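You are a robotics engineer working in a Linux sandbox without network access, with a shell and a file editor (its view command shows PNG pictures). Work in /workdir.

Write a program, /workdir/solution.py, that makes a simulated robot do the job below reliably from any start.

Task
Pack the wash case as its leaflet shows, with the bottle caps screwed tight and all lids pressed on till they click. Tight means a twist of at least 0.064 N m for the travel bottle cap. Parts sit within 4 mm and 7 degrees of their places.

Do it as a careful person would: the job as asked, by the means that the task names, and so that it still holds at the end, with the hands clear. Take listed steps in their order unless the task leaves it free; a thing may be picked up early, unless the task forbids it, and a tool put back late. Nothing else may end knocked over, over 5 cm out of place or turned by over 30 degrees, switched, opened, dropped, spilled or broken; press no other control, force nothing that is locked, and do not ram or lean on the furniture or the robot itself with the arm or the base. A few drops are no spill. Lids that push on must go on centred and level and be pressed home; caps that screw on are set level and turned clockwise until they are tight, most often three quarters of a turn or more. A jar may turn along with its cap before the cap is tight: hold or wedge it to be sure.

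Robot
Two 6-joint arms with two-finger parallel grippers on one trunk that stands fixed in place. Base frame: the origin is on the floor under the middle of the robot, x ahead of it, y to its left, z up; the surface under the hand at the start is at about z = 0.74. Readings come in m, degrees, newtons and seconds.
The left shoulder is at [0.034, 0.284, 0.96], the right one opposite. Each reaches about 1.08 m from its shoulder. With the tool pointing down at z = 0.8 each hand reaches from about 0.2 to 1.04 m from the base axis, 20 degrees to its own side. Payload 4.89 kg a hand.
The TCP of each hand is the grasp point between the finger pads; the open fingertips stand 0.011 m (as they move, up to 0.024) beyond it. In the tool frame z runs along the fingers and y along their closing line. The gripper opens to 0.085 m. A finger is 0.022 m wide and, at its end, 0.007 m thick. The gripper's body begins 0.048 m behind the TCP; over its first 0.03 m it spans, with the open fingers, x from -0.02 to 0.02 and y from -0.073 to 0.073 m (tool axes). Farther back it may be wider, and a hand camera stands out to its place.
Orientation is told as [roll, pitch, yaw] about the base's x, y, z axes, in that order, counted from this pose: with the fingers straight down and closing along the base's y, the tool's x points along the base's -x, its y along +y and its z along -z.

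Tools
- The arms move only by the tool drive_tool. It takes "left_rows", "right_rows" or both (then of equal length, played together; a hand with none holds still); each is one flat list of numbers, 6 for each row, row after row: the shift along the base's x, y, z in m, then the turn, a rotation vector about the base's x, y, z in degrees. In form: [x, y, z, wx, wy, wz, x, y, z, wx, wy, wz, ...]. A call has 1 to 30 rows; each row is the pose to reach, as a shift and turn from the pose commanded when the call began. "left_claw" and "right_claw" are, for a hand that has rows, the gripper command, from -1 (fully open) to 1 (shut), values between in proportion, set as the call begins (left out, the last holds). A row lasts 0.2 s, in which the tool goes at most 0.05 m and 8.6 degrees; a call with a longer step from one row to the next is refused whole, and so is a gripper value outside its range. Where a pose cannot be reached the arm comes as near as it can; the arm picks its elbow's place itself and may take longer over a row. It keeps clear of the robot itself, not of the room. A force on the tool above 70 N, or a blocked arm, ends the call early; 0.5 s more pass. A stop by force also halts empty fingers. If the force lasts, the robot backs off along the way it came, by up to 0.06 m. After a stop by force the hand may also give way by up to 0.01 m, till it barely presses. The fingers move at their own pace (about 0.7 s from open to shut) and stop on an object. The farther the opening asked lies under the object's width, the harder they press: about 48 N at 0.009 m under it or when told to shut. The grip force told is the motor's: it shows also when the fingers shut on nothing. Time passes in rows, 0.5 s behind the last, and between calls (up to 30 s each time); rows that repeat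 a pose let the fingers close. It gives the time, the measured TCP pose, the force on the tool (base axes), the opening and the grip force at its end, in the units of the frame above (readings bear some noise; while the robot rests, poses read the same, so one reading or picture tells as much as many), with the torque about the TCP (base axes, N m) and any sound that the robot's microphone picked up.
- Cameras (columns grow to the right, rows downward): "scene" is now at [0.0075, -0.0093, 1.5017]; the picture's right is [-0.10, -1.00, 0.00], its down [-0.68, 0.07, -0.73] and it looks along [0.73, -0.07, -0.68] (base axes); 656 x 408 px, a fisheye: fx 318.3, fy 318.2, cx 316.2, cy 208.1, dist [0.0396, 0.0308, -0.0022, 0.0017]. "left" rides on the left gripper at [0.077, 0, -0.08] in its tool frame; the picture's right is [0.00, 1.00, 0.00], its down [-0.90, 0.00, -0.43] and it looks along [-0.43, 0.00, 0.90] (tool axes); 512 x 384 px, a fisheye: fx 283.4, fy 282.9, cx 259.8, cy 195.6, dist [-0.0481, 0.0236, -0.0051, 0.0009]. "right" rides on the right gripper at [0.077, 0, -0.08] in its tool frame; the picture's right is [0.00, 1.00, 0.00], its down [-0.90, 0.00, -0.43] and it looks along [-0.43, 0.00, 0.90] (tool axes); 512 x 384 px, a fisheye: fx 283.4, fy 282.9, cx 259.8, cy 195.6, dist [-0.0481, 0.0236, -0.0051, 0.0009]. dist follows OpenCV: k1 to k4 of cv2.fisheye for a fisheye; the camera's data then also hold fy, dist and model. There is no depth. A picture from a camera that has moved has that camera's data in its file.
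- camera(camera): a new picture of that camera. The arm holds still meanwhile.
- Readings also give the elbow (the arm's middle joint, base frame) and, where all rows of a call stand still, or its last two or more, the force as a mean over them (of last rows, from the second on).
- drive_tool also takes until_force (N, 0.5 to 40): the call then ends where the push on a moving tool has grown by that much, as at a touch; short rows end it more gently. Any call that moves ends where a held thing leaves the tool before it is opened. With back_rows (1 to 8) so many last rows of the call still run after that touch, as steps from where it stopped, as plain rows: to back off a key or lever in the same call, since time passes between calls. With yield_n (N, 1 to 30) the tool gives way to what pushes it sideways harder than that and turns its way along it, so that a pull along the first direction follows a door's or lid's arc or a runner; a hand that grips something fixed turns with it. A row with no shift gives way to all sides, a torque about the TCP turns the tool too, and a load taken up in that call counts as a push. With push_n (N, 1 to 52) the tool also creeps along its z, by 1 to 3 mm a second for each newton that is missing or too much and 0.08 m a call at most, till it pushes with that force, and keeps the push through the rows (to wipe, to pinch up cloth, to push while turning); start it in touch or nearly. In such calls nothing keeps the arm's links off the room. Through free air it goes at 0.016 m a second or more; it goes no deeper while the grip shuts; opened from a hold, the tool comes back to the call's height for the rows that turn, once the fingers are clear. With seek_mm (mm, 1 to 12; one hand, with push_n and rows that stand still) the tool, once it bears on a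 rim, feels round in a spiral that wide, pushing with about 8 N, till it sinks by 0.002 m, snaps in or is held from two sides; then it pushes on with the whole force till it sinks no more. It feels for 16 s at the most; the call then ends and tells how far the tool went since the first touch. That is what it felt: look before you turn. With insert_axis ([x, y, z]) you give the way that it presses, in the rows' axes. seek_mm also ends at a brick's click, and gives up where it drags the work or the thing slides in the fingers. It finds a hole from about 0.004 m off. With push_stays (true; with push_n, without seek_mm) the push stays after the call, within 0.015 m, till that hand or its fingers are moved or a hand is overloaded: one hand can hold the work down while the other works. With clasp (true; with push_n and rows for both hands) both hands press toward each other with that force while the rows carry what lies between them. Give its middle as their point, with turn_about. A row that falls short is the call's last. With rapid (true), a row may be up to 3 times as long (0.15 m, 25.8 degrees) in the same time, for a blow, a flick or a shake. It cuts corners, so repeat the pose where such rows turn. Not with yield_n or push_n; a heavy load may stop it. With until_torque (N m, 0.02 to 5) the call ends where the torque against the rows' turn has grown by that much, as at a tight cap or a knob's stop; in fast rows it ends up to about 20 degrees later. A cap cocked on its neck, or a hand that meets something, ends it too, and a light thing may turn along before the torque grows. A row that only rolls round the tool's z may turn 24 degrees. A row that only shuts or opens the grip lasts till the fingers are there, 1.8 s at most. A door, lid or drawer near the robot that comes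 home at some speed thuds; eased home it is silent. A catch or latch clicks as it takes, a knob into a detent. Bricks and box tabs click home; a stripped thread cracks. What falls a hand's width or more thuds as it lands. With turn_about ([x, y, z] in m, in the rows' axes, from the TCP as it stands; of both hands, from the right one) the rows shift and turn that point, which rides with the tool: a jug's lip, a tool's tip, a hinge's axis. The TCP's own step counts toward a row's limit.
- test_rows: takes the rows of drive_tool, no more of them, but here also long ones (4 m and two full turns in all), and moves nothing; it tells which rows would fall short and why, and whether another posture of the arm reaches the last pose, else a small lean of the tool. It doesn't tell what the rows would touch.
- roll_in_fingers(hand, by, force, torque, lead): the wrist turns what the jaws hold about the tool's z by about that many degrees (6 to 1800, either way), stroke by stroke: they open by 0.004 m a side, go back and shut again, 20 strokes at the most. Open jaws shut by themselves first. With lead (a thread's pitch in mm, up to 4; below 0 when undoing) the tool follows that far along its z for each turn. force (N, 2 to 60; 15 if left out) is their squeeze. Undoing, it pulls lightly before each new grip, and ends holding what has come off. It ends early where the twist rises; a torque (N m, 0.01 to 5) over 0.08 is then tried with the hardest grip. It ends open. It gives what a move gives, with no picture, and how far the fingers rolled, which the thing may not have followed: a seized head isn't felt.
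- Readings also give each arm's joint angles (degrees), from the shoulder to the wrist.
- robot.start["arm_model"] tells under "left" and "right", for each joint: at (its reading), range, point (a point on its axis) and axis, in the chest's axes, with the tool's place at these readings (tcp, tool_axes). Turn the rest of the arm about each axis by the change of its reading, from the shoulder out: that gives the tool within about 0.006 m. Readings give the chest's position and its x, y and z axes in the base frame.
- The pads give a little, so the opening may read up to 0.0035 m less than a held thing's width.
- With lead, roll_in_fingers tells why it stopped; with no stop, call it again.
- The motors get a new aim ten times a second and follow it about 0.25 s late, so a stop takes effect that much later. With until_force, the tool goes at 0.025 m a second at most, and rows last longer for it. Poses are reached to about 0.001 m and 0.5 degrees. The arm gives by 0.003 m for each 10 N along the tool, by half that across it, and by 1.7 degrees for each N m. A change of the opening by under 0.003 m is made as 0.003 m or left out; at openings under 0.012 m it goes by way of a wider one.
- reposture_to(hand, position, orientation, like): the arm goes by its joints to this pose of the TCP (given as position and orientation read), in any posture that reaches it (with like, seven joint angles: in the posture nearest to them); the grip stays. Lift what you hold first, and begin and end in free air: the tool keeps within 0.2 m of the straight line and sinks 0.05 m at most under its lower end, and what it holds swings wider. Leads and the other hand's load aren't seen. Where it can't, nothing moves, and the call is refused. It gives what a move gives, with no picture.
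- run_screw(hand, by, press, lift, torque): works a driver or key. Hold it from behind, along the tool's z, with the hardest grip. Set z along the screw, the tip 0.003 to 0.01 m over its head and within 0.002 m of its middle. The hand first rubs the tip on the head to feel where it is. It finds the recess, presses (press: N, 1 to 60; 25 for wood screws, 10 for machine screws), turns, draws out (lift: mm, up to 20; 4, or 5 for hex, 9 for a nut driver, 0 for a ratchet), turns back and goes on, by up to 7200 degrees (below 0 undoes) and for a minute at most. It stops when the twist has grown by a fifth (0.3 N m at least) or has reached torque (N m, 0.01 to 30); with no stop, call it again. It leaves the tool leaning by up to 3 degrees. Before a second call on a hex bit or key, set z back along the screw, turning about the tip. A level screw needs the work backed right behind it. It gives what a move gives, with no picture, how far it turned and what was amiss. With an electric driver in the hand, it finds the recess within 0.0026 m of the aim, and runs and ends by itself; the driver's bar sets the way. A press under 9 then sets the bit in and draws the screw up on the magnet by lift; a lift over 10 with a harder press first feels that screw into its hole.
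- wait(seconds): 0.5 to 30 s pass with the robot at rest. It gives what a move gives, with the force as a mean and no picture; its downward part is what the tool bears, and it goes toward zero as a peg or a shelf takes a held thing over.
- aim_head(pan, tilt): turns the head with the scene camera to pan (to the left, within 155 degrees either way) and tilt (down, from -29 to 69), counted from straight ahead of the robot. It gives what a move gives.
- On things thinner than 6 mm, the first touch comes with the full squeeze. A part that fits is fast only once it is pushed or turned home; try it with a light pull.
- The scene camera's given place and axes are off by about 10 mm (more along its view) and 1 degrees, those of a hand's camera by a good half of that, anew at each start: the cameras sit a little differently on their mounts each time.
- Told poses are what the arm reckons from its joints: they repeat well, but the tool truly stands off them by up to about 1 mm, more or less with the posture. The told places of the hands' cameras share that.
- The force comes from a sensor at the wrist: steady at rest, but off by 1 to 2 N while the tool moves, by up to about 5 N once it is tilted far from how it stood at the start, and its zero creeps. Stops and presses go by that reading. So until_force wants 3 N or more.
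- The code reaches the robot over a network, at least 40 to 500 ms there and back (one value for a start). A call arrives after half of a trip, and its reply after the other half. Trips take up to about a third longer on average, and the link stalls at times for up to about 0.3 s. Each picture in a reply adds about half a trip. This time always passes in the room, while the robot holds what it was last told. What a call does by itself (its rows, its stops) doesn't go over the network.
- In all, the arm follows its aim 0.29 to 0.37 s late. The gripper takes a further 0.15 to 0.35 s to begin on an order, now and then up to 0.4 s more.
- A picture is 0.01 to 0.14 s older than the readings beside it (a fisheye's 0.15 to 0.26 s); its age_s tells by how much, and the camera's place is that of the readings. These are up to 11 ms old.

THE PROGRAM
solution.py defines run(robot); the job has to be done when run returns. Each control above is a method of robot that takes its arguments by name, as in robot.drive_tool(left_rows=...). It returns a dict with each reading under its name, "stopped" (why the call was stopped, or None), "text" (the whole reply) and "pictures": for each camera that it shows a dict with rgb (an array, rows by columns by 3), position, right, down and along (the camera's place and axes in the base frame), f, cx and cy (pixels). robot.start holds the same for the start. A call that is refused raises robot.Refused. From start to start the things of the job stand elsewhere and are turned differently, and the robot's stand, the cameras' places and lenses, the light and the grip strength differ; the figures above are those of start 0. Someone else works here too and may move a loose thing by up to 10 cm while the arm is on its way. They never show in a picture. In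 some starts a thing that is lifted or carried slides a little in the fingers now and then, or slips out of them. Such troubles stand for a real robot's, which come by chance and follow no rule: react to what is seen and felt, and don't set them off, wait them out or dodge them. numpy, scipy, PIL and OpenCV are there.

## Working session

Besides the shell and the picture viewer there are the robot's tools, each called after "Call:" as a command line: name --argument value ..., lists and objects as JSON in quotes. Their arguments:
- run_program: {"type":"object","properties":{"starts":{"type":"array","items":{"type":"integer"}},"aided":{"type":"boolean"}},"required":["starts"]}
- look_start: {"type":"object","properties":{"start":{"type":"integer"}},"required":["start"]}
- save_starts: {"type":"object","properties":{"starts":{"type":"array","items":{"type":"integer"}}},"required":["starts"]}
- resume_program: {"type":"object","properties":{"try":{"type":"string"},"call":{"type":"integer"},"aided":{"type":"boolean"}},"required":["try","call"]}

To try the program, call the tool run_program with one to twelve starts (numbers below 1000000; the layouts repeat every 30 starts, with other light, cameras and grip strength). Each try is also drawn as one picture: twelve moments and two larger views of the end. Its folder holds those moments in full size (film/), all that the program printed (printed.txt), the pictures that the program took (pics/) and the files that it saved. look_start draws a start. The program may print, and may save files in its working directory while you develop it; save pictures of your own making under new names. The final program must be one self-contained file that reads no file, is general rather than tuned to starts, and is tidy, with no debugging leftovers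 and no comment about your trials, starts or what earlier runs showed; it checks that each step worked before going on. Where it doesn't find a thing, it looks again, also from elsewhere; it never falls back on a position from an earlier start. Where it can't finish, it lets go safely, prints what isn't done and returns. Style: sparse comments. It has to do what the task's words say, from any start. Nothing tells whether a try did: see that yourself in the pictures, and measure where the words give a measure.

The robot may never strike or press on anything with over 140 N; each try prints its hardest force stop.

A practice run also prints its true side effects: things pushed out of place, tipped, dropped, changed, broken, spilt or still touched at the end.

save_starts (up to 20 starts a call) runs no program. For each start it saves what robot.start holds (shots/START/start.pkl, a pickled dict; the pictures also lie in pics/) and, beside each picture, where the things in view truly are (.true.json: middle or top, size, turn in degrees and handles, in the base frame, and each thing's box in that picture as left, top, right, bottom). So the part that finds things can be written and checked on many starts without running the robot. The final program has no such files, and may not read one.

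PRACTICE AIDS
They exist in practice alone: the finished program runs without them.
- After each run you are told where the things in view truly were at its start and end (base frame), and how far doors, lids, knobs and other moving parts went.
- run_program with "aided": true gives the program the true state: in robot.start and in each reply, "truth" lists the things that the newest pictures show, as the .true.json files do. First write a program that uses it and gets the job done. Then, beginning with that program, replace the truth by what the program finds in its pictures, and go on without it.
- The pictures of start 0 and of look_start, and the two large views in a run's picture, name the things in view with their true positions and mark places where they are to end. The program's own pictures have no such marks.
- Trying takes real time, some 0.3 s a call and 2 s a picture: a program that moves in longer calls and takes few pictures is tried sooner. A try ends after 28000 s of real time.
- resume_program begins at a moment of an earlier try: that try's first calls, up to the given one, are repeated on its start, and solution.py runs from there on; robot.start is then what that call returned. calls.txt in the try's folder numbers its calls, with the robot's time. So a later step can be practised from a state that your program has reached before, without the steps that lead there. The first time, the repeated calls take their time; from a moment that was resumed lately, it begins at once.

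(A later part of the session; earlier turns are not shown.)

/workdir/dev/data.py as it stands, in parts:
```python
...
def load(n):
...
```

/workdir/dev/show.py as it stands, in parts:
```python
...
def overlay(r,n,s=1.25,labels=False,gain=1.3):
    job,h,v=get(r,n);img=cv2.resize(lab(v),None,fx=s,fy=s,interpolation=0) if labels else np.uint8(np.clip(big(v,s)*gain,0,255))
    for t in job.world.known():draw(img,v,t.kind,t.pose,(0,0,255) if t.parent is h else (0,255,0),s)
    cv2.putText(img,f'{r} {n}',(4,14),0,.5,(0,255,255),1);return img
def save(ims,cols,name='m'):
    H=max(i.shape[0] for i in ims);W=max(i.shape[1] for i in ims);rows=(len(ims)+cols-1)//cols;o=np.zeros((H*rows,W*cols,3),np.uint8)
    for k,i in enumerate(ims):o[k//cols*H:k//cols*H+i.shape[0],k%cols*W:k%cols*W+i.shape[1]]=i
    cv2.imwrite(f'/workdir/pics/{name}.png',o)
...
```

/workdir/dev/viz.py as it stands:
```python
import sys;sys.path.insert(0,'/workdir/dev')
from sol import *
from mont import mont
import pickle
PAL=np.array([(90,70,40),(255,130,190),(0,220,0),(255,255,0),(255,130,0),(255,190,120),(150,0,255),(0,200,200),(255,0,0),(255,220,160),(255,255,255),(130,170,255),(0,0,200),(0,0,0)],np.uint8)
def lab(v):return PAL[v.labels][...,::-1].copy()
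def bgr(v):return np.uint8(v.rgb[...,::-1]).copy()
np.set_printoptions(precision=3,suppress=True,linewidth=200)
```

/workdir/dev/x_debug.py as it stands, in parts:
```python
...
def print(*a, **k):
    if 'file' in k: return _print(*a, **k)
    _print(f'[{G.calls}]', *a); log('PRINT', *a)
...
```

```bash
cd /workdir; cat dev/src/50_hand.py dev/src/55_plan.py
```

```text
# ---------------------------------------------------------------- moving a hand

class Hand:
    """One arm: its readings, the pose it was last told, and moves that keep clear of things."""

    def __init__(self, job, name):
        self.job, self.name, self.side = job, name, 1 if name == "left" else -1
        self.mount, self.calibrated = np.eye(4), False
        self.aim = self.pose
        self.parked = False

    def read(self, key):
        return np.asarray(self.job.reading[f"{self.name}_{key}"], float)

    @property
    def pose(self):
        return tool_pose(self.read("position"), *self.read("orientation")[::-1])

    @property
    def opening(self):
        return round(float(np.clip(self.read("grip_width"), 0, 0.085)), 4)

    @property
    def wrench(self):
        return np.r_[self.read("contact_force"), self.read("ft_torque")]

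    @property
    def load(self):
        return next((thing for thing in self.job.world.things if thing.parent is self), None)

    def holds(self, hold):
        return self.read("grasp_force") > 6 and abs(self.opening / MM - hold.width) < 4.5

    def load_points(self):
        return put(self.load.local, self.load.kind.points[::2]) if self.load else None

    def drive(self, poses, opening=None, free=True, **options):
        """Plays tool poses as rows; tells whether it got through without a stop."""
        poses = list(poses)
        while poses:
            rows = []
            while poses and len(rows) < 180 and norm(turn_between(self.aim, poses[0])) < 170:
                last = poses.pop(0)
                rows += [*(last[:3, 3] - self.aim[:3, 3]), *turn_between(self.aim, last)]
            order = {f"{self.name}_rows": [float(value) for value in rows], **options}
            if opening is not None:
                order[f"{self.name}_claw"] = float(np.clip(1 - 2 * opening / 0.085, -1, 1))
            self.job.note(self.job.robot.drive_tool(**order))
            if self.job.reading["stopped"]:
                self.aim = self.pose
                return False
            self.aim = last
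        if free:
            miss, twist = self.pose[:3, 3] - self.aim[:3, 3], turn_between(self.aim, self.pose)
            share = 0.3 if norm(miss) < 1.5 * MM and norm(twist) < 1 else 1.0
            self.aim = frame(self.aim[:3, 3] + share * miss, share * twist) @ shifted(self.aim, -self.aim[:3, 3])
        return True

    def between(self, start, goal, step=0.04):
        """Rows from one pose to another, turning the way that the wrist's range allows."""
        ends = np.array([np.r_[pose[:3, 3], posture(self.side, pose).yaw, tool_angles(pose)[1:]]
                         for pose in (start, goal)])
        change = ends[1] - ends[0]
        count = int(max(norm(change[:3]) / step, (abs(change[3]) + norm(change[4:])) / 8.2)) + 1
        return [tool_pose(row[:3], *row[3:]) for row in np.linspace(*ends, count + 1)[1:]]

    def go(self, goal, step=0.04, rest=0, **options):
        return self.drive(self.between(self.aim, goal, step) + [goal] * rest, **options)

    def grip(self, opening, free=True):
        self.drive([self.aim] * 5, opening, free)

    def push(self, force, poses=None, **options):
        """Presses straight down; the arm is then told a deeper pose than `aim` till it is free again."""
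        return self.drive(poses or [self.aim] * 6, free=False, push_n=force, insert_axis=[0, 0, -1], **options)

    def raised(self, poses, opening, load=None):
        """The poses, lifted till hand and load pass over everything on the table."""
        points, radii = hand_points(opening, load)
        lowest = (put(poses, points)[..., 2] - radii).min(-1)
        return lifted(poses, np.maximum(self.job.world.skyline() - lowest, 0))

    def route(self, goal):
        world, load = self.job.world, self.load_points()
        hubs = put(world.table, np.array([(-0.36, 0.08 * self.side, 0.0), (-0.45, -0.15, 0.0)]))
        ways = [[goal]]
        for hub in hubs:
            for early, late in ((0, 0.3), (0.3, 0), (0.3, 0.3), (0, 0.6), (0.6, 0), (0.6, 0.6), (1, 1)):
                for rise in (0, 0.04, 0.08):
                    ways.append([shifted(pose, share * (hub - pose[:3, 3]) * (1, 1, 0) + rise * (share > 0) * UP)
                                 for pose, share in ((self.aim, early), (goal, late))] + [goal])
        best, least = None, np.inf
        for way in ways:
            rows = []
            for start, end in zip([self.aim] + way, way):
                rows += self.between(start, end)
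            rows = [*self.raised(np.array(rows[:-1] or rows), self.opening, load), goal]
            cost = world.crowding(self, np.array([self.aim] + rows), self.opening, load, margin=4 * MM)
            if np.isinf(cost[0]):
                cost[:3] = np.minimum(cost[:3], 9)
            if cost.max() < min(cost[0], 5) + cost[-1] + 1.5:
                return rows
            if cost.max() < least:
                best, least = rows, cost.max()
        if best is None:
            raise Trouble(f"the {self.name} hand finds no clear way")
        return best

    def travel(self, goal, opening=None):
        self.parked = False
        self.rise()
        if not self.drive(self.route(goal) + [goal] * 2, opening):
            raise Trouble(f"the {self.name} hand was stopped on its way")

    def rise(self, rest=0):
        high = self.raised(self.pose, self.opening, self.load_points())
        if high[2, 3] - self.pose[2, 3] > 4 * MM:
            self.go(lifted(self.aim, high[2, 3] - self.aim[2, 3]), 0.02, rest)

    def park(self):
        if not self.parked:
            spots = np.array([tool_pose((x, y * self.side, 1.03), 0)
                              for x, y in ((0.42, 0.27), (0.36, 0.22), (0.42, 0.2), (0.3, 0.18))])
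            self.travel(spots[self.job.world.crowding(self, spots, 0.085).argmin()])
            self.parked = True

    def viewpoint(self, target, distance, turn=0.0):
        """A free pose from which the camera sees the target from about this side and distance."""
        outward = unit((target - (0.06, 0.42 * self.side, 0)) * (1, 1, 0))
        heading = np.degrees(np.arctan2(outward[1], outward[0]))
        eye = np.array([0.077, 0, -0.08]) + distance * unit(np.array([-0.22, 0, 1]))
        options = np.array([(swing, lean) for swing in (0, 20, -20, 40, -40, 70, -70) for lean in range(0, 56, 8)])
        poses = np.array([frame(target, lean * np.cross(outward, UP)) @ tool_pose((0, 0, 0), heading + turn + swing)
                          @ frame(-eye) for swing, lean in options])
        poses = self.raised(poses, self.opening, self.load_points())
        cost = self.job.world.crowding(self, poses, self.opening, self.load_points())
        cost += (options[:, 0] / 40) ** 2 + (options[:, 1] / 25) ** 2
        return poses[cost.argmin()] if np.isfinite(cost.min()) else None

    def picture(self):
        return View(self.job.robot.camera(camera=self.name)["pictures"][self.name], self)
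# ---------------------------------------------------------------- choosing hands and grips

TILTS = sorted(range(-48, 49, 6), key=abs)
YAWS = np.array([upright(yaw=yaw) for yaw in range(0, 360, 10)])


@dataclass
class Plan:
    """Which hand takes a part, and how: the tool's pose in the part's frame."""
    hand: Hand
    hold: Hold
    grasp: np.ndarray
    cost: float


def wide(hold):
    return min(hold.width + 14, 85) * MM


def ajar(hold):
    return min(hold.width + 4.5, 85) * MM


def turns(kind):
    return YAWS[::18] if kind.oblong else YAWS


def work_cost(hand, poses, opening, load=None, ignore=None):
    """The cost of coming down to each tool pose from above, and of leaving it again."""
    world = hand.job.world
    cost = world.crowding(hand, poses, opening, ignore=ignore)
    fine = np.isfinite(cost)
    high = hand.raised(poses[fine], opening, load)
    cost[fine] += world.crowding(hand, high, opening, ignore=ignore)
    cost[fine] += world.crowding(hand, lifted(poses[fine], 0.015), opening, ignore=ignore) / 2
    camera_low = np.maximum(-poses[:, 2, 0], 0)
    across_body = np.maximum(-hand.side * poses[:, 1, 3] - 0.1, 0)
    return cost + (camera_low / 0.25) ** 2 + (across_body / 0.2) ** 2


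def best_placing(hand, part, hold, local, goals):
    """The cheapest of the goal poses for a part that sits at `local` in the hand, and its cost."""
    load = put(local, part.kind.points[::2])
    cost = work_cost(hand, goals @ inverse(local), ajar(hold), load, part)
    return goals[cost.argmin()], cost.min()


def plan_transfer(hands, part, goals):
    best = Plan(None, None, None, np.inf)
    for tilt in TILTS:
        for hand in hands:
            for hold in part.kind.holds:
                cost = (tilt / 14) ** 2 + hold.cost + 0.7 * hand.parked
                if cost >= best.cost:
                    continue
                grasps = np.array([grasp(hold, yaw_of(turn), tilt) for turn in turns(part.kind)])
                loads = put(inverse(grasps), part.kind.points[::2])
                for group in ([0], [1]) if part.kind.oblong else (slice(None),):
                    picking = work_cost(hand, part.pose @ grasps[group], wide(hold), loads[group][0])
                    chosen = grasps[group][picking.argmin()]
                    if cost + picking.min() < best.cost:
                        total = cost + picking.min() + best_placing(hand, part, hold, inverse(chosen), goals)[1]
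                        if total < best.cost:
                            best = Plan(hand, hold, chosen, total)
    return best if best.hand else None


def plan_stroke(hands, cap):
    """A hand, its tilt, and the tool yaws from and to which it can turn the cap in one go."""
    hold = CAP.holds[0]
    best, least = None, np.inf
    for tilt in TILTS[:9]:
        for hand in hands:
            poses = cap.pose @ YAWS[::-1] @ grasp(hold, 0, tilt)
            cost = hand.job.world.crowding(hand, poses, ajar(hold) + 4 * MM, ignore=cap)
            wrists = posture(hand.side, poses).wrist
            for first in np.flatnonzero(work_cost(hand, poses, wide(hold), ignore=cap) < 12):
                order = np.roll(np.arange(len(poses)), -first)
                going = (cost[order[1:]] < 6) & (np.abs(np.diff(wrists[order])) < 40)
                steps = np.argmin(np.r_[going, False])
                total = (tilt / 10) ** 2 + 120 / max(steps, 1) + 0.7 * hand.parked + cost[order[:steps + 1]].mean()
                if steps >= 4 and total < least:
                    best, least = (hand, inverse(cap.pose) @ poses[first], 10 * steps), total
        if least < 6:
            break
    return best


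def plan_press(hands, lid):
    """A hand, and its pose with the edge of the shut fingertips on the middle of the lid."""
    best, least = None, np.inf
    for tilt in TILTS:
        for hand in hands:
            cost = (tilt / 10) ** 2 + 1.5 * hand.parked
            if cost < least:
                edge = frame((11 * MM * np.sign(tilt), 0, -tip_reach(0)))
                poses = YAWS @ tool_pose((0, 0, lid.kind.height), 0, tilt) @ edge
                cost += work_cost(hand, lid.pose @ poses, 0.0, ignore=lid)
                if cost.min() < least:
                    best, least = (hand, poses[cost.argmin()]), cost.min()
    return best
```

```bash
cd /workdir; cat dev/src/60_job.py
```

```text
# ---------------------------------------------------------------- the job

# How far a held part is expected to be off: as it was gripped, and after it slid in the fingers.
GRIPPED = np.array([1.0, 1.0, 0.3, 0.3, 0.3, 0.4])
SLID = np.array([5, 5, 5, 6, 6, 3])

# The twist at which a cap counts as tight, well above the 0.064 N m asked, and the push that holds its bottle.
TIGHT_TWIST, WEDGING_PUSH = 0.095, 20


class Job:
    def __init__(self, robot):
        self.robot, self.reading = robot, robot.start
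        self.sounds = ""
        things = {"wash case": Thing("wash case", CASE)}
        for name, kind, host, seat in PACKING:
            things[name] = Thing(name, kind, things[host], seat)
        self.case, *self.parts = things.values()
        self.world = World(list(things.values()))
        self.hands = [Hand(self, "right"), Hand(self, "left")]

    def note(self, reading):
        self.reading = reading
        self.sounds += "".join(line for line in reading["text"].splitlines() if "heard" in line)

    def use(self, hand):
        for other in self.hands:
            if other is not hand:
                other.park()

    # ------------------------------------------------------------ looking

    def view_of(self, hand, target, distance, turn=0.0):
        """A picture of the target, in a list that is empty if the hand cannot get there."""
        pose = hand.viewpoint(target, distance, turn)
        if pose is None:
            return []
        self.use(hand)
        hand.travel(pose)
        return [hand.picture()]

    def survey(self):
        world, pictures = self.world, self.robot.start["pictures"]
        first = [View(pictures["scene"])] + [View(pictures[hand.name], hand) for hand in self.hands]
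        for pan in (0, -45, 45, None):
            world.table = find_table(first)
            if world.table is not None:
                break
            if pan is None:
                raise Trouble("the table is not in sight")
            self.note(self.robot.aim_head(pan=pan, tilt=40))
            first.append(View(self.robot.camera(camera="scene")["pictures"]["scene"]))
        world.leaflet = find_leaflet(first, world.table)
        views = []
        for hand in self.hands:
            views += self.calibrate(hand, first)
            world.table = find_table(views + first[:len(views) < 8], world.table)
        world.leaflet = find_leaflet(views, world.table)
        world.search(views)

    def calibrate(self, hand, first):
        """Finds how the hand's camera sits on its mount, from pictures of the case; gives them."""
        world, case = self.world, self.case
        spots = [(-0.1, 0.3), (0.08, 0.3)] if hand.side > 0 else [(0.03, -0.2), (-0.1, -0.33)]
        for attempt in range(4):
            hand.mount, hand.calibrated = np.eye(4), False
            far = [view for x, y in spots for view in self.view_of(hand, (world.table @ upright(x, y))[:3, 3], 0.33)]
            guesses = world.candidates(CASE, far if attempt else first + far, 1) or [world.table]
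            near = self.view_of(hand, guesses[0][:3, 3] + CASE.height * UP, 0.31)
            guesses = [guess @ turn for guess in world.candidates(CASE, near, 1) for turn in turns(CASE)] if near else []
            fits = [world.measure(case, near, np.array([15, 15, 6, 1, 1, 6]), guess, reach=10) for guess in guesses]
            if not any(found.sure for found in fits):
                continue
            pose = max(fits, key=lambda found: found.matched).pose
            pose = upright(*pose[:2, 3], TABLE, yaw_of(pose))
            for turn in (-100, 0, 100):
                near += self.view_of(hand, pose[:3, 3] + CASE.height * UP, 0.21, turn)
            for views, reach in ((near, 24), (near + far, 8)):
                masks = [world.fingers(view) for view in views]
                pose = fit(CASE, pose, views, masks, ROUGHLY, reach=reach, calibrate=True).pose
                hand.calibrated = True
            checks = [world.measure(case, [view], 0 * ROUGHLY, pose, reach=2) for view in near]
            if len(near) >= 3 and all(check.sure for check in checks):
                return far + near
        raise Trouble(f"the {hand.name} camera does not find the wash case")

    def find(self, *wanted):
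        """Looks round for things that are missing: the wanted ones, and those not looked for yet."""
        world = self.world
        lacking = [thing for thing in world.missing() if thing in wanted or not thing.sought]
        spots = [(thing.last_seen, 0.3, 0) for thing in lacking if thing.last_seen is not None]
        spots += [((world.table @ upright(x, y))[:3, 3], distance, turn) for distance, turn in ((0.3, 0), (0.25, 110))
                  for x, y in ((-0.14, 0.33), (0.1, 0.35), (-0.14, 0), (-0.14, -0.33), (0.1, -0.33))]
        for target, distance, turn in spots:
            if all(thing.local is not None for thing in lacking):
                break
            hand = max(self.hands, key=lambda hand: 9 * bool(hand.load) + hand.side * target[1] - 0.15 * hand.parked)
            for view in self.view_of(hand, target, distance, turn):
                world.observe(view)
        for thing in lacking:
            thing.sought = True
        for thing in wanted:
            if thing.pose is None:
                raise Trouble(f"the {thing.name} is not to be found")

    def look(self, hand, *wanted):
        """Takes a picture and updates what it shows; a wanted thing must not have moved far."""
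        before = [thing.pose for thing in wanted]
        view = hand.picture()
        if hand.load:
            self.check_load(hand, view)
        self.world.observe(view)
        for thing, pose in zip(wanted, before):
            if thing.pose is None or norm(put(thing.pose, thing.kind.points) - put(pose, thing.kind.points)).max() > 0.012:
                raise Moved(f"the {thing.name} has moved")
        return view

    def check_load(self, hand, view):
        """Makes sure that the part is still held, and measures how it sits in the fingers."""
        part = hand.load
        if not hand.holds(part.hold):
            part.lose()
            raise Trouble(f"the {part.name} slipped out of the fingers")
        steady = self.world.measure(part, [view], GRIPPED, reach=4)
        slid = self.world.measure(part, [view], SLID, reach=18)
        found = slid if slid.share > steady.share + 0.1 else steady
        if found.share > 0.4:
            part.set(found.pose, hand)

    # ------------------------------------------------------------ carrying

    def homes(self, part):
        return lifted(part.home @ turns(part.kind), (part.seat.loose + 1) * MM)

    def free_spots(self, part, around):
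        """Poses on the table, near a point, at which the part stands clear of everything."""
        world = self.world
        grid = plan_grid(world.table, TABLE_SIZE, 0.025, TABLE).reshape(-1, 3)
        grid = grid[world.on_table(grid, 0.7 * part.kind.radius + 0.02)]
        gap = world.room_gap(grid)
        for thing in world.standing():
            if thing is not part:
                gap = np.minimum(gap, thing.kind.distance(put(inverse(thing.pose), grid + 0.01 * UP)))
        grid = grid[np.argsort(norm(grid - around) + 9 * np.maximum(part.kind.radius + 0.025 - gap, 0))[:6]]
        return np.array([upright(*spot) @ turn for spot in grid for turn in YAWS[::3]])

    def pick(self, part, plan):
        hand, hold = plan.hand, plan.hold
        self.use(hand)
        hand.travel(hand.raised(part.pose @ plan.grasp, wide(hold)), wide(hold))
        self.look(hand, part)
        low = part.pose @ plan.grasp
        if np.isinf(work_cost(hand, low[None], wide(hold))[0]):
            raise Moved(f"something stands in the way of the {part.name}")
        hand.go(hand.raised(low, wide(hold)))
        if not hand.go(low, 0.005, rest=2, until_force=7):
            raise Trouble(f"the fingers met something beside the {part.name}")
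        hand.grip((hold.width - part.kind.squeeze) * MM, free=False)
        if not hand.holds(hold):
            hand.grip(wide(hold))
            part.lose()
            raise Trouble(f"the fingers missed the {part.name}")
        part.hold = hold
        part.set(part.pose, hand)
        part.local[1, 3] -= put(part.local, np.array([[0, 0, (hold.tips + 5) * MM]]))[0, 1]
        hand.rise(rest=2)
        self.look(hand)

    def release(self, hand, parent):
        part = hand.load
        part.set(part.pose, parent)
        hand.aim = hand.pose if self.reading["stopped"] else hand.aim
        hand.grip(ajar(part.hold), free=False)

    def set_down(self, hand, goals):
        """Puts the held part on the table, at the best of the goals."""
        part = hand.load
        goal, cost = best_placing(hand, part, part.hold, part.local, goals)
        if np.isinf(cost):
            raise Trouble(f"there is no place to put down the {part.name}")
        hand.travel(hand.raised(goal @ inverse(part.local), hand.opening, hand.load_points()))
        self.look(hand)
        low = goal @ inverse(part.local)
        if hand.go(lifted(low, 0.008), 0.005, until_force=5):
            hand.go(lifted(low, -0.006), 0.0015, free=False, until_force=5)
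        self.release(hand, None)
        part.set(goal)
        hand.rise(rest=2)
        self.look(hand)

    def place(self, hand):
        """Sets the held part into its place; where it lands on a rim, lifts it and tries beside."""
        part = hand.load
        seat, guess = part.seat, Centring(part)
        self.find(self.case)
        goal, cost = best_placing(hand, part, part.hold, part.local, self.homes(part))
        if np.isinf(cost):
            self.set_down(hand, self.free_spots(part, part.middle))
            raise Trouble(f"the {part.name} cannot be put in as it is held")
        turn = upright(yaw=yaw_of(inverse(part.home) @ goal))

        def tool_at(height):
            return lifted(guess.apply(part.home @ turn) @ inverse(part.local), height * MM)

        hand.travel(shifted(hand.raised(tool_at(0), hand.opening, hand.load_points()), peek(tool_at(0))))
        self.look(hand, self.case)
        if np.isinf(work_cost(hand, tool_at(seat.loose + 1)[None], ajar(part.hold), ignore=part)[0]):
            raise Moved(f"something stands in the way of the {part.name}")
        hand.go(hand.raised(tool_at(0), hand.opening, hand.load_points()))
        for _ in range(12):
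            if not hand.go(tool_at(seat.rim + 24), 0.012, rest=2):
                raise Trouble(f"the {part.name} met something above its place")
            self.refine(part.host, self.look(hand, self.case))
            hand.go(tool_at(seat.rim + 4), 0.005, rest=2, until_force=6)
            hand.go(tool_at(seat.rim + 2.5), rest=1)
            free = hand.wrench
            hand.go(tool_at(seat.rim - 3.5), 0.0015, rest=3, free=False)
            felt = hand.wrench - free
            if felt[2] < 3.5 or seat.rim - 3.5 < seat.loose + 2:
                hand.go(tool_at(seat.loose - 3.5), 0.0015, rest=1, free=False, until_force=5)
                if part.pose[2, 3] < part.home[2, 3] + (seat.loose + min(2.2, seat.rim)) * MM:
                    self.release(hand, part.host)
                    part.local = inverse(part.host.pose) @ lifted(part.home @ turn, bool(seat.fasten) * seat.loose * MM)
                    return
            guess.blocked(felt, part.home[2, 3] + seat.rim * MM - hand.pose[2, 3], part.pose[:3, 3] - hand.pose[:3, 3])
            hand.go(lifted(hand.aim, 0.01), 0.005)
        raise Trouble(f"the {part.name} does not go in")

    def refine(self, thing, view):
        """Measures a packed part more closely; tells how well it matched."""
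        if thing.parent is None:
            return None
        found = self.world.measure(thing, [view], SEATED, reach=4)
        if found.sure:
            thing.set(found.pose, thing.parent)
        return found

    def bring(self, part):
        hand = next((hand for hand in self.hands if hand.load is part), None)
        if hand is None:
            self.find(self.case, part)
            plan = plan_transfer(self.hands, part, self.homes(part))
            if plan is None:
                self.stage(part)
            self.pick(part, plan)
            hand = plan.hand
        self.place(hand)
        hand.rise(rest=2)
        found = self.refine(part, self.look(hand))
        if found.absent:
            part.lose()
            raise Trouble(f"the {part.name} is not in its place")

    def stage(self, part):
        """Moves a part that no grip can take straight to its place to where both hands reach it well."""
        spots = self.free_spots(part, (self.world.table @ upright(-0.2, -0.1 if part.middle[1] < 0 else 0.15))[:3, 3])
        plan = plan_transfer(self.hands, part, spots)
        if plan is None:
            raise Trouble(f"the {part.name} cannot be gripped where it is")
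        self.pick(part, plan)
        self.set_down(plan.hand, spots)
        raise Moved(f"the {part.name} is to be gripped anew")

    # ------------------------------------------------------------ fastening

    def screw(self, cap):
        """Turns the cap stroke by stroke, pressing down to wedge the bottle, till the twist stops it twice."""
        plan = plan_stroke(self.hands, cap)
        if plan is None:
            raise Trouble(f"no hand can turn the {cap.name}")
        hand, grip, span = plan
        hold = CAP.holds[0]
        self.use(hand)
        hand.travel(hand.raised(cap.pose @ grip, wide(hold)), wide(hold))
        self.refine(cap, self.look(hand, self.case))
        if not hand.go(cap.pose @ grip, 0.005, rest=2, until_force=7):
            raise Trouble(f"the fingers met something beside the {cap.name}")

        def turning(by):
            held = inverse(cap.pose) @ hand.aim
            return [cap.pose @ upright(yaw=-angle) @ held for angle in np.linspace(0, by, int(abs(by) / 8) + 2)[1:]]

        turned = stops = 0
        while turned < 1100:
            hand.grip(0.0, free=False)
            if not hand.holds(hold):
                hand.grip(wide(hold))
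                cap.lose()
                raise Trouble(f"the fingers missed the {cap.name}")
            first, angle = hand.pose, 0
            while angle < span - 15 and stops < 2:
                hand.push(WEDGING_PUSH)
                stops += not hand.push(WEDGING_PUSH, turning(span - angle), until_torque=TIGHT_TWIST)
                angle = (10 - yaw_of(hand.pose @ inverse(first))) % 360 - 10
            turned += angle
            hand.push(1)
            cap.set(lifted(cap.pose, hand.pose[2, 3] - first[2, 3]), cap.parent)
            hand.grip(ajar(hold) + 4 * MM)
            if stops == 2:
                if cap.pose[2, 3] > cap.home[2, 3] + 2.2 * MM:
                    raise Trouble(f"the {cap.name} binds before it is down")
                cap.set(cap.home, cap.parent)
                return
            hand.drive(turning(-angle))
            hand.go(cap.pose @ grip, rest=2)
        raise Trouble(f"the {cap.name} does not get tight")

    def press(self, lid):
        """Presses the lid's middle with the shut fingers, harder each time, till it clicks."""
        plan = plan_press(self.hands, lid)
        if plan is None:
            raise Trouble(f"no hand can press the {lid.name}")
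        hand, touch = plan
        self.use(hand)
        hand.travel(hand.raised(lid.pose @ touch, 0.0), 0.0)
        self.look(hand, self.case)
        if hand.go(lifted(lid.pose @ touch, 0.006), 0.005, until_force=6):
            hand.go(lifted(lid.pose @ touch, -0.006), 0.0015, free=False, until_force=5)
        for force in (20, 32, 43, 52, 52):
            if "snap" not in self.sounds:
                hand.push(force)
        height = hand.pose[2, 3] - (lid.pose @ touch)[2, 3]
        hand.go(lifted(hand.aim, 0.035), 0.01)
        if "snap" not in self.sounds or height > 2.5 * MM:
            raise Trouble(f"the {lid.name} does not click home")
        lid.set(lifted(lid.pose, lid.home[2, 3] - lid.pose[2, 3]), lid.host)

    # ------------------------------------------------------------ the whole

    def pack(self, part):
        for attempts_left in reversed(range(8)):
            try:
                if part.parent is not part.host:
                    self.sounds = ""
                    self.bring(part)
                if part.seat.fasten:
                    self.find(self.case)
                    (self.screw if part.seat.fasten == "screw" else self.press)(part)
                part.done = True
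                return
            except Trouble as trouble:
                print(f"{trouble}; {'trying again' if attempts_left else 'giving up'}")
                if not attempts_left:
                    raise

    def finish(self):
        """Puts down whatever is still held, and takes the hands out of the way."""
        for hand in sorted(self.hands, key=lambda hand: hand.parked):
            try:
                if hand.load:
                    self.set_down(hand, self.free_spots(hand.load, hand.load.middle))
                hand.park()
            except (Trouble, self.robot.Refused) as trouble:
                print(trouble)


def peek(tool):
    """A level shift that lets the camera of a tilted hand see past the part that it holds."""
    return -0.08 * max(tool[2, 0], 0) * unit(tool[:3, 0] * (1, 1, 0))


class Centring:
    """Where a part's place is likeliest to be, against where it was seen, given the tries that met a rim."""

    def __init__(self, part):
        steps = np.arange(-3, 3.1, 0.25)
        grid = np.meshgrid(steps, steps, steps[::2] if part.kind.oblong else [0.0])
        self.offsets = np.stack(grid, -1).reshape(-1, 3)
        self.belief = (1 + (norm(self.offsets * (1, 1, 1.5)) / 0.8) ** 2) ** -2.0
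        self.radius, self.covers = part.kind.radius, bool(part.seat.fasten)

    @property
    def best(self):
        return self.offsets[self.belief.argmax()]

    def apply(self, pose):
        x, y, round_ = self.best * MM
        return shifted(pose @ upright(yaw=np.degrees(round_ / self.radius)), (x, y, 0))

    def blocked(self, wrench, rim_height, foot):
        force, torque = wrench[:3], wrench[3:]
        away = self.offsets - self.best
        self.belief *= 1 - 0.92 * np.exp(-(norm(away) / 0.75) ** 4)
        if force[2] > 3:
            contact = (np.array([-torque[1], torque[0]]) + rim_height * force[:2]) / force[2] - foot[:2]
            towards = contact / max(norm(contact), 0.012) * (1 if self.covers else -1)
            self.belief *= 1 + 0.75 * unit(away[:, :2]) @ towards


def run(robot):
    job = Job(robot)
    try:
        job.survey()
        for part in job.parts:
            job.pack(part)
    except (Trouble, robot.Refused) as trouble:
        print(f"Stopped: {trouble}.")
    if job.world.leaflet is not None:
        job.finish()
    left = [part.name for part in job.parts if not part.done]
    print("Not done: " + ", ".join(left) + "." if left else "The wash case is packed and shut.")
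```

```bash
cd /workdir/dev; cat x_debug.py; cat show.py; cat held.py; cat lg.sh; cat ins.py; nproc; free -g; ls ../runs | tail -30; df -h /workdir
```

```text
# ================= debug wrappers (not part of the final program)
import os, pickle, time, traceback, copy, json
np.set_printoptions(precision=2, suppress=True, linewidth=220)
CFG = json.load(open('/workdir/dev/cfg.json')) if os.path.exists('/workdir/dev/cfg.json') else {}
LOG = open('log.txt', 'w')
class G: job = None; calls = 0; truth = {}; pics = 0; last_truth = None
def log(*a):
    t = G.job.reading['time_s'] if G.job else 0
    print(f'[{G.calls:4d} {t:6.1f}]', *a, file=LOG, flush=True)
_print = print
def print(*a, **k):
    if 'file' in k: return _print(*a, **k)
    _print(f'[{G.calls}]', *a); log('PRINT', *a)
class Spy:
    def __init__(s, r): s.r = r; s.start = r.start; s.Refused = r.Refused
    def __getattr__(s, name):
        f = getattr(s.r, name)
        def call(**k):
            try: out = f(**k)
            except s.Refused as e:
                G.calls += 1; log('REFUSED', name, e); raise
            G.calls += 1
            if name == 'camera':
                G.last_pic = out['pictures'][k['camera']]; G.last_truth = out.get('truth')
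            elif name == 'drive_tool':
                h = 'left' if 'left_rows' in k else 'right'
                R = np.reshape(k[h + '_rows'], (-1, 6))
                o = {a: b for a, b in k.items() if 'rows' not in a and a != 'insert_axis'}
                heard = [l for l in out['text'].splitlines() if 'heard' in l or 'short' in l or 'slid' in l or 'left the' in l]
                log(f"  {h[0]} n{len(R)} d{R[-1][:3]*1e3} w{R[-1][3:]}", ' '.join(f'{a[-6:]}={b:.3g}' for a, b in o.items()),
                    '-> p', np.round(np.array(out[h + '_position']) * 1e3, 1), 'o', np.array(out[h + '_orientation']), 'F', np.array(out[h + '_contact_force']),
                    'T', np.round(out[h + '_ft_torque'], 3).tolist(), f"g{out[h+'_grip_width']*1e3:.1f}/{out[h+'_grasp_force']:.0f}", out['stopped'] or '', *heard)
            return out
        return call
def tname(t):
    n = t.name
    if n.endswith("cap"): return 'travel bottle cap'
    if n.endswith("pot's lid"): return 'cream pot lid'
    return {'soap': 'guest soap', 'soap dish': 'travel soap dish'}.get(n, n)
def terr(t):
    if t.pose is None or not G.last_truth: return None
    c = put(t.pose, UP[None] * t.kind.height / 2)[0]
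    T = [u for u in G.last_truth if u['name'] == tname(t) and 'centre' in u]
    if not T: return None
    u = min(T, key=lambda u: norm(np.array(u['centre']) - c))
    e = (c - u['centre']) * 1e3
    if norm(e) > 60 and t.kind.colour == 'white': return None
    return np.r_[e, (yaw_of(t.pose) - u.get('yaw', 0) + 90) % 180 - 90] if t.kind.oblong else e
def state(job):
    idx = lambda p: None if p is None else ('hand', job.hands.index(p)) if isinstance(p, Hand) else ('thing', job.world.things.index(p))
    return dict(things=[dict({k: v for k, v in vars(t).items() if k not in ('kind', 'host', 'seat', 'parent', 'hold')}, parent=idx(t.parent),
                             hold=None if t.hold is None else t.kind.holds.index(t.hold)) for t in job.world.things],
                hands=[{k: v for k, v in vars(h).items() if k != 'job'} for h in job.hands],
                world={k: v for k, v in vars(job.world).items() if k != 'things'}, sounds=job.sounds,
                reading={k: v for k, v in job.reading.items() if k not in ('pictures', 'arm_model')})
def restore(job, s):
    s = copy.deepcopy(s)
    for t, d in zip(job.world.things, s['things']):
        p = d.pop('parent'); h = d.pop('hold'); vars(t).update(d)
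        t.parent = None if p is None else (job.hands if p[0] == 'hand' else job.world.things)[p[1]]
        t.hold = None if h is None else t.kind.holds[h]
    for h, d in zip(job.hands, s['hands']): vars(h).update(d)
    vars(job.world).update(s['world']); job.sounds = s['sounds']; job.reading = s['reading']
def wrap_method(cls, name, before=None, after=None):
    f = getattr(cls, name)
    def g(self, *a, **k):
        if before: before(self, *a, **k)
        r = f(self, *a, **k)
        if after: after(self, r, *a, **k)
        return r
    setattr(cls, name, g)
def keep_picture(hand, view):
    pic = dict(G.last_pic); pic['rgb'] = np.asarray(pic['rgb'], np.uint8)
    os.makedirs('v', exist_ok=True)
    pickle.dump(dict(pic=pic, hand=hand.name, state=state(hand.job), truth=G.last_truth), open(f'v/{G.calls:04d}.pkl', 'wb'))
    log('picture', hand.name)
wrap_method(Hand, 'picture', after=keep_picture)
def after_observe(w, r, view):
    s = []
    for t in w.things:
        e = terr(t)
        if t.local is None: s.append(f'{t.name}:LOST')
        elif e is not None and (norm(e[:3]) > 2.5 or isinstance(t.parent, Hand) or t.kind is CASE): s.append(f'{t.name}:{e}')
    log('   errs', ' '.join(s))
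wrap_method(World, 'observe', after=after_observe)
def after_measure(w, r, thing, views, give, guess=None, **k):
    if guess is None and (thing.parent is not None or not r.sure or thing.kind is CASE):
        d = inverse(thing.pose) @ r.pose
        if r.shown: log(f'   fit {thing.name} give{give[0]} {r.matched}/{r.shown}={r.share:.2f} move', (r.pose[:3, 3] - thing.pose[:3, 3]) * 1e3, turn_between(thing.pose, r.pose))
wrap_method(World, 'measure', after=after_measure)
for _n in ('pick', 'place', 'screw', 'press', 'set_down', 'stage', 'find', 'calibrate', 'finish', 'unscrew', 'take_off'):
    if hasattr(Job, _n):
        def _b(self, *a, _n=_n, **k):
            log('==', _n, *[getattr(x, 'name', '') or (f'{x.hand.name} {x.hold} angles {tool_angles(x.grasp)} cost {x.cost:.1f}' if isinstance(x, Plan) else '') for x in a])
        wrap_method(Job, _n, before=_b)
def before_pack(job, part):
    log('######## pack', part.name, 'cpu', round(time.process_time()))
    pickle.dump(state(job), open(f'state{G.calls}.pkl', 'wb'))
    if CFG.get('until') == part.name: raise Trouble('debug stop')
wrap_method(Job, 'pack', before=before_pack)
_init = Job.__init__
def init(self, robot):
    _init(self, robot); G.job = self
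Job.__init__ = init
if CFG.get('resume'):
    def survey(job):
        restore(job, pickle.load(open(CFG['resume'], 'rb')))
        G.calls = int(CFG['resume'].split('state')[-1][:-4])
    Job.survey = survey
    _pack = Job.pack
    Job.pack = lambda job, part: None if part.done else _pack(job, part)
G.rel = {}
def cap_rel(truth, name):
    b = [u for u in truth if u['name'] == name]; caps = [u for u in truth if u['name'] == 'travel bottle cap']
    if not b or not caps: return None
    c = min(caps, key=lambda u: norm(np.array(u['centre'][:2]) - b[0]['centre'][:2]))
    return c['yaw'] - b[0]['yaw'] if norm(np.array(c['centre'][:2]) - b[0]['centre'][:2]) < 0.01 else None
def before_screw(job, cap):
    if G.last_truth: G.rel[cap.host.name] = cap_rel(G.last_truth, cap.host.name)
wrap_method(Job, 'screw', before=before_screw)
def verdict(robot):
    truth = robot.camera(camera='scene').get('truth')
    if not truth: return ''
    pickle.dump(truth, open('end_truth.pkl', 'wb'))
    c = [u for u in truth if u['name'] == 'wash case']
    if not c: return 'case unseen'
    poses = {'wash case': upright(*c[0]['centre'][:2], TABLE, c[0]['yaw'])}; bad = []
    for t in G.job.parts:
        poses[t.name] = poses[t.host.name] @ frame(MM * np.array([t.seat.x, t.seat.y, t.seat.z]))
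        want = put(poses[t.name], UP[None] * t.kind.height / 2)[0]
        T = [u for u in truth if u['name'] == tname(t)]
        if not T: bad.append(t.name + ':unseen'); continue
        e = min(((np.array(u['centre']) - want) * 1e3 for u in T), key=norm)
        if norm(e[:2]) > 2.8 or abs(e[2]) > 0.75: bad.append(f'{t.name}:{np.round(e, 1)}')
    caps = [None if r is None or cap_rel(truth, n) is None else int((r - cap_rel(truth, n)) % 360 + 360) for n, r in G.rel.items()]
    return f"VERDICT {'BAD ' + ' '.join(bad[:4]) if bad else 'ok'} caps {caps}"
_run = run
def run(robot):
    try: _run(Spy(robot))
    except Exception:
        log(traceback.format_exc()); raise
    v = verdict(robot); log(v)
    _print('time', G.job.reading['time_s'], 'calls', G.calls, 'cpu', round(time.process_time()), v)
from data import *
import copy,time
exec(open('/workdir/dev/x_debug.py').read().split('def tname')[1].split('def terr')[0].join(['def tname','']))
src=open('/workdir/dev/x_debug.py').read()
exec(src[src.index('def restore'):src.index('def wrap_method')])
class R0:
    class Refused(Exception):pass
    def __init__(s,r):s.start=r
def rundir(r):return sorted(glob.glob(f'/workdir/runs/{r}')+glob.glob(f'/workdir/runs/{r}_*'))[0]
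def get(r,n):
    d=pickle.load(open(f'{rundir(r)}/v/{n:04d}.pkl','rb'));job=Job(R0(d['state']['reading']));restore(job,d['state'])
    h=[h for h in job.hands if h.name==d['hand']][0];v=View(d['pic'],h);v.truth=d['truth'];return job,h,v
def pics(r):return sorted(int(f[-8:-4]) for f in glob.glob(f'{rundir(r)}/v/*.pkl'))
def thing(job,name):return [t for t in job.world.things if t.name==name][0]
def overlay(r,n,s=1.25,labels=False,gain=1.3):
    job,h,v=get(r,n);img=cv2.resize(lab(v),None,fx=s,fy=s,interpolation=0) if labels else np.uint8(np.clip(big(v,s)*gain,0,255))
    for t in job.world.known():draw(img,v,t.kind,t.pose,(0,0,255) if t.parent is h else (0,255,0),s)
    cv2.putText(img,f'{r} {n}',(4,14),0,.5,(0,255,255),1);return img
def save(ims,cols,name='m'):
    H=max(i.shape[0] for i in ims);W=max(i.shape[1] for i in ims);rows=(len(ims)+cols-1)//cols;o=np.zeros((H*rows,W*cols,3),np.uint8)
    for k,i in enumerate(ims):o[k//cols*H:k//cols*H+i.shape[0],k%cols*W:k%cols*W+i.shape[1]]=i
    cv2.imwrite(f'/workdir/pics/{name}.png',o)
if __name__=='__main__':
    ims=[];r=None
    for a in sys.argv[1:]:
        if 'start' in a:r=a
        else:ims.append(overlay(r,int(a.rstrip('L')),1.25 if len(sys.argv)<7 else .9,a.endswith('L')))
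    save(ims,2 if len(ims)<5 else 3)
from slides import *
def carries(runs):
    out=[]
    for r in runs:
      for d in sorted(glob.glob(f'/workdir/runs/{r}*')):
        r=d.split('/')[-1];cur=None
        for n in pics(r):
            D=pickle.load(open(f'{d}/v/{n:04d}.pkl','rb'));job=Job(R0(D['state']['reading']));restore(job,D['state']);h=[h for h in job.hands if h.name==D['hand']][0]
            class v:truth=D['truth']
            t=h.load
            if t is None:cur=None;continue
            if cur is None:cur=dict(run=r,name=t.name,local=t.local.copy(),pics=[],truth=[]);out.append(cur)
            u=tr(t,v);cur['pics'].append(n);cur['truth'].append(None if u is None else np.r_[put(inverse(h.pose),np.array([u['centre']]))[0]*1e3,u['tilt']])
    return out
if __name__=='__main__':
    C=carries(sys.argv[1:]);pickle.dump(C,open('carries.pkl','wb'));print(len(C))
    for c in C:
        if c['truth'][0] is None or c['truth'][0][3]>0:print(c['run'],c['name'],c['pics'][:4],[None if t is None else t[3] for t in c['truth'][:4]])
#!/bin/bash
# lg.sh RUN FROM TO : compact log between call numbers
d=$(ls -d /workdir/runs/$1 /workdir/runs/$1* 2>/dev/null| head -1)
awk -v a=$2 -v b=$3 '{n=substr($0,2,4)+0; if(n>=a&&n<=b)print}' $d/log.txt | grep -v 'picture \|== find' | sed 's/stopped in row \([0-9]*\) ([a-z]* hand): \(.\{22\}\).*/STOP\1 \2/; s/push_n=/P/; s/t_claw=/c/; s/_force=/uf/; s/torque=/ut/; s/  */ /g; s/\[ /[/g; s/ \]/]/g; s/^\[\([0-9]*\) [0-9.]*\]/\1/' | grep -v "${4:-zzzz}" | cut -c1-200
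# summary of insertion tries per placing
import sys,re,glob
for d in sorted(sum((glob.glob(f'/workdir/runs/{r}*') for r in sys.argv[1:]),[])):
    out=[];cur=None
    for l in open(d+'/log.txt'):
        if '######## pack' in l:name=l.split('pack ')[1].split(' cpu')[0];cur=[name,int(l[1:5]),0,0];out.append(cur)
        if cur and 'probe' in l:cur[2]+=1
        if cur and re.search(r' n3 d\[ *-?0\. +-?0\. +10\.\]',l):cur[3]+=1
    print(d.split('/')[-1],' '.join(f"{n.replace(' bottle','').replace(' cream','')}@{c}:{k}" for n,c,p,k in out if k))
2
               total        used        free      shared  buff/cache   available
Mem:               3           0           3           0           0           3
Swap:              0           0           0
009_start0
010_start0
011_start0
012_start0
013_start0
014_start0
015_start0
016_start0
016_start1
016_start10
016_start14
016_start2
016_start3
016_start4
016_start5
016_start6
016_start7
016_start8
016_start9
017_start0
018_start0
019_start0
020_start1
020_start2
020_start3
020_start4
020_start6
020_start7
020_start8
020_start9
Filesystem      Size  Used Avail Use% Mounted on
/dev/vda        252G  2.8G   79G   4% /
```

```bash
cd /workdir/dev; cat data.py slides.py | head -80; python3 -c "
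import pickle,numpy as np
np.set_printoptions(precision=1,suppress=True,linewidth=200)
C=pickle.load(open('carries.pkl','rb'))
for c in C:
    if c['run'] in('020_start1','020_start3'):print(c['run'],c['name'],c['pics'][:6])
"
```

```text
from viz import *
import glob
class H:
    def __init__(s,name):s.name=name;s.side=1 if name=='left' else -1;s.mount=np.eye(4);s.calibrated=False
def load(n):
    f=sorted(glob.glob(f'/workdir/runs/*_start{n}/survey.pkl'))[-1]
    d=pickle.load(open(f,'rb'));hands={k:H(k) for k in('left','right')};views=[]
    truth={}
    for v in d['views']:
        h=hands[v['hand']];h.pose=v['tool'];h.opening=v['opening']
        w=View(v['pic'],h);w.tag=v['tag'];views.append(w)
        for t in v['truth']:truth[(t['name'],tuple(t['centre']))]=t
    return d,hands,views,list(truth.values())
def draw(img,view,kind,pose,col=(0,255,0),s=2):
    p,_=outline(view,kind,pose,200)
    for x,y in view.project(p):cv2.circle(img,(int(round((x+.5)*s-.5)),int(round((y+.5)*s-.5))),0,col,-1)
def big(v,s=2):return cv2.resize(bgr(v),None,fx=s,fy=s,interpolation=cv2.INTER_CUBIC)
def edges(v,kind,p,mask,s=5,size=330,floor=0,gain=1.4,reach=3):
    c=v.project(put(p,kind.seen[0].middle[None]*.5+UP*kind.height*.35)[0]);M=np.array([[s,0,size/2-s*c[0]],[0,s,size/2-s*c[1]]])
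    im=cv2.warpAffine(np.uint8(np.clip(bgr(v)*gain*(1-.3*mask[...,None]),0,255)),M,(size,size),flags=cv2.INTER_CUBIC)
    q,dd=outline(v,kind,p,90);ok=q[:,2]>floor;q,nn,e=trace(v,v.where(kind.colour),mask,q[ok],dd[ok],reach)
    if len(q):
      for a,b in zip(v.project(q),e):
        cv2.circle(im,tuple(int(round(x)) for x in (a-c)*s+size/2),1,(0,255,0) if np.isfinite(b[0]) else (255,0,0),-1)
        if np.isfinite(b[0]):cv2.circle(im,tuple(int(round(x)) for x in (b-c)*s+size/2),1,(0,0,255),-1)
    return im
from show import *
def tr(t,v):
    c=put(t.pose,UP[None]*t.kind.height/2)[0];T=[u for u in v.truth or [] if u['name']==tname(t)]
    return min(T,key=lambda u:norm(np.array(u['centre'])-c)) if T else None
if __name__=='__main__':
 for r in sys.argv[1:]:
  for d in sorted(glob.glob(f'/workdir/runs/{r}*')):
    r=d.split('/')[-1];prev=None;last={}
    for n in pics(r):
        D=pickle.load(open(f'{d}/v/{n:04d}.pkl','rb'));job=Job(R0(D['state']['reading']));restore(job,D['state']);h=[h for h in job.hands if h.name==D['hand']][0]
        class v:truth=D['truth']
        t=h.load;u=t and tr(t,v)
        if u:
            loc=put(inverse(h.pose),np.array([u['centre']]))[0]*1e3;tilt=u.get('tilt',u.get('lean'))
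            if prev and prev[0]==t.name and norm(loc-prev[1])>2:print(r,n,'SLIDE',t.name,loc-prev[1],{k:u[k] for k in u if k not in('name','centre','box','size','bbox')})
            prev=(t.name,loc)
        else:prev=None
        for u in v.truth:
            if u['name'] not in('travel bottle cap','cream pot lid'):
                c=np.array(u['centre']);tt=[t for t in job.world.things if tname(t)==u['name']]
                if tt and tt[0].parent is None and u['name'] in last and norm(c-last[u['name']])>.004:print(r,n,'MOVED',u['name'],(c-last[u['name']])*1e3)
                last[u['name']]=c
 print(v.truth[0])
020_start1 shampoo bottle [33, 35, 38, 45]
020_start1 shower gel bottle [60, 62, 65]
020_start1 conditioner bottle [79, 82, 85, 91, 97, 103]
020_start1 shampoo bottle's cap [177, 179, 182]
020_start1 shower gel bottle's cap [218, 220, 223]
020_start1 conditioner bottle's cap [259, 261, 264]
020_start1 toothbrush tube [302, 304, 307]
020_start1 day cream pot [321, 323, 326]
020_start1 night cream pot [340, 342, 345]
020_start1 day cream pot's lid [359, 361, 364]
020_start1 night cream pot's lid [386, 388, 391]
020_start1 soap dish [412, 414, 417]
020_start1 soap [431, 433, 436]
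020_start1 soap dish lid [451, 453, 456, 462, 468, 474]
020_start1 wash case lid [557, 559, 562, 569, 575, 582]
020_start3 shampoo bottle [33, 35, 38]
020_start3 shower gel bottle [52, 54, 57]
020_start3 conditioner bottle [71, 73, 76]
020_start3 shampoo bottle's cap [90, 92, 95]
020_start3 shower gel bottle's cap [130, 132, 135]
020_start3 conditioner bottle's cap [170, 173, 176]
020_start3 toothbrush tube [214, 218, 221, 228, 235, 242]
```

```bash
cd /workdir/dev; python3 - <<'E'
from show import *
C=pickle.load(open('carries.pkl','rb'))
ims=[]
for c in C:
    if c['run']=='020_start1' and c['name'] in ('shampoo bottle',"shampoo bottle's cap",'toothbrush tube','day cream pot',"day cream pot's lid",'soap dish','soap','soap dish lid','wash case lid'):
        ims.append(overlay(c['run'],c['pics'][2],1.0))
save(ims,3)
E
```

```text
(no output)
```

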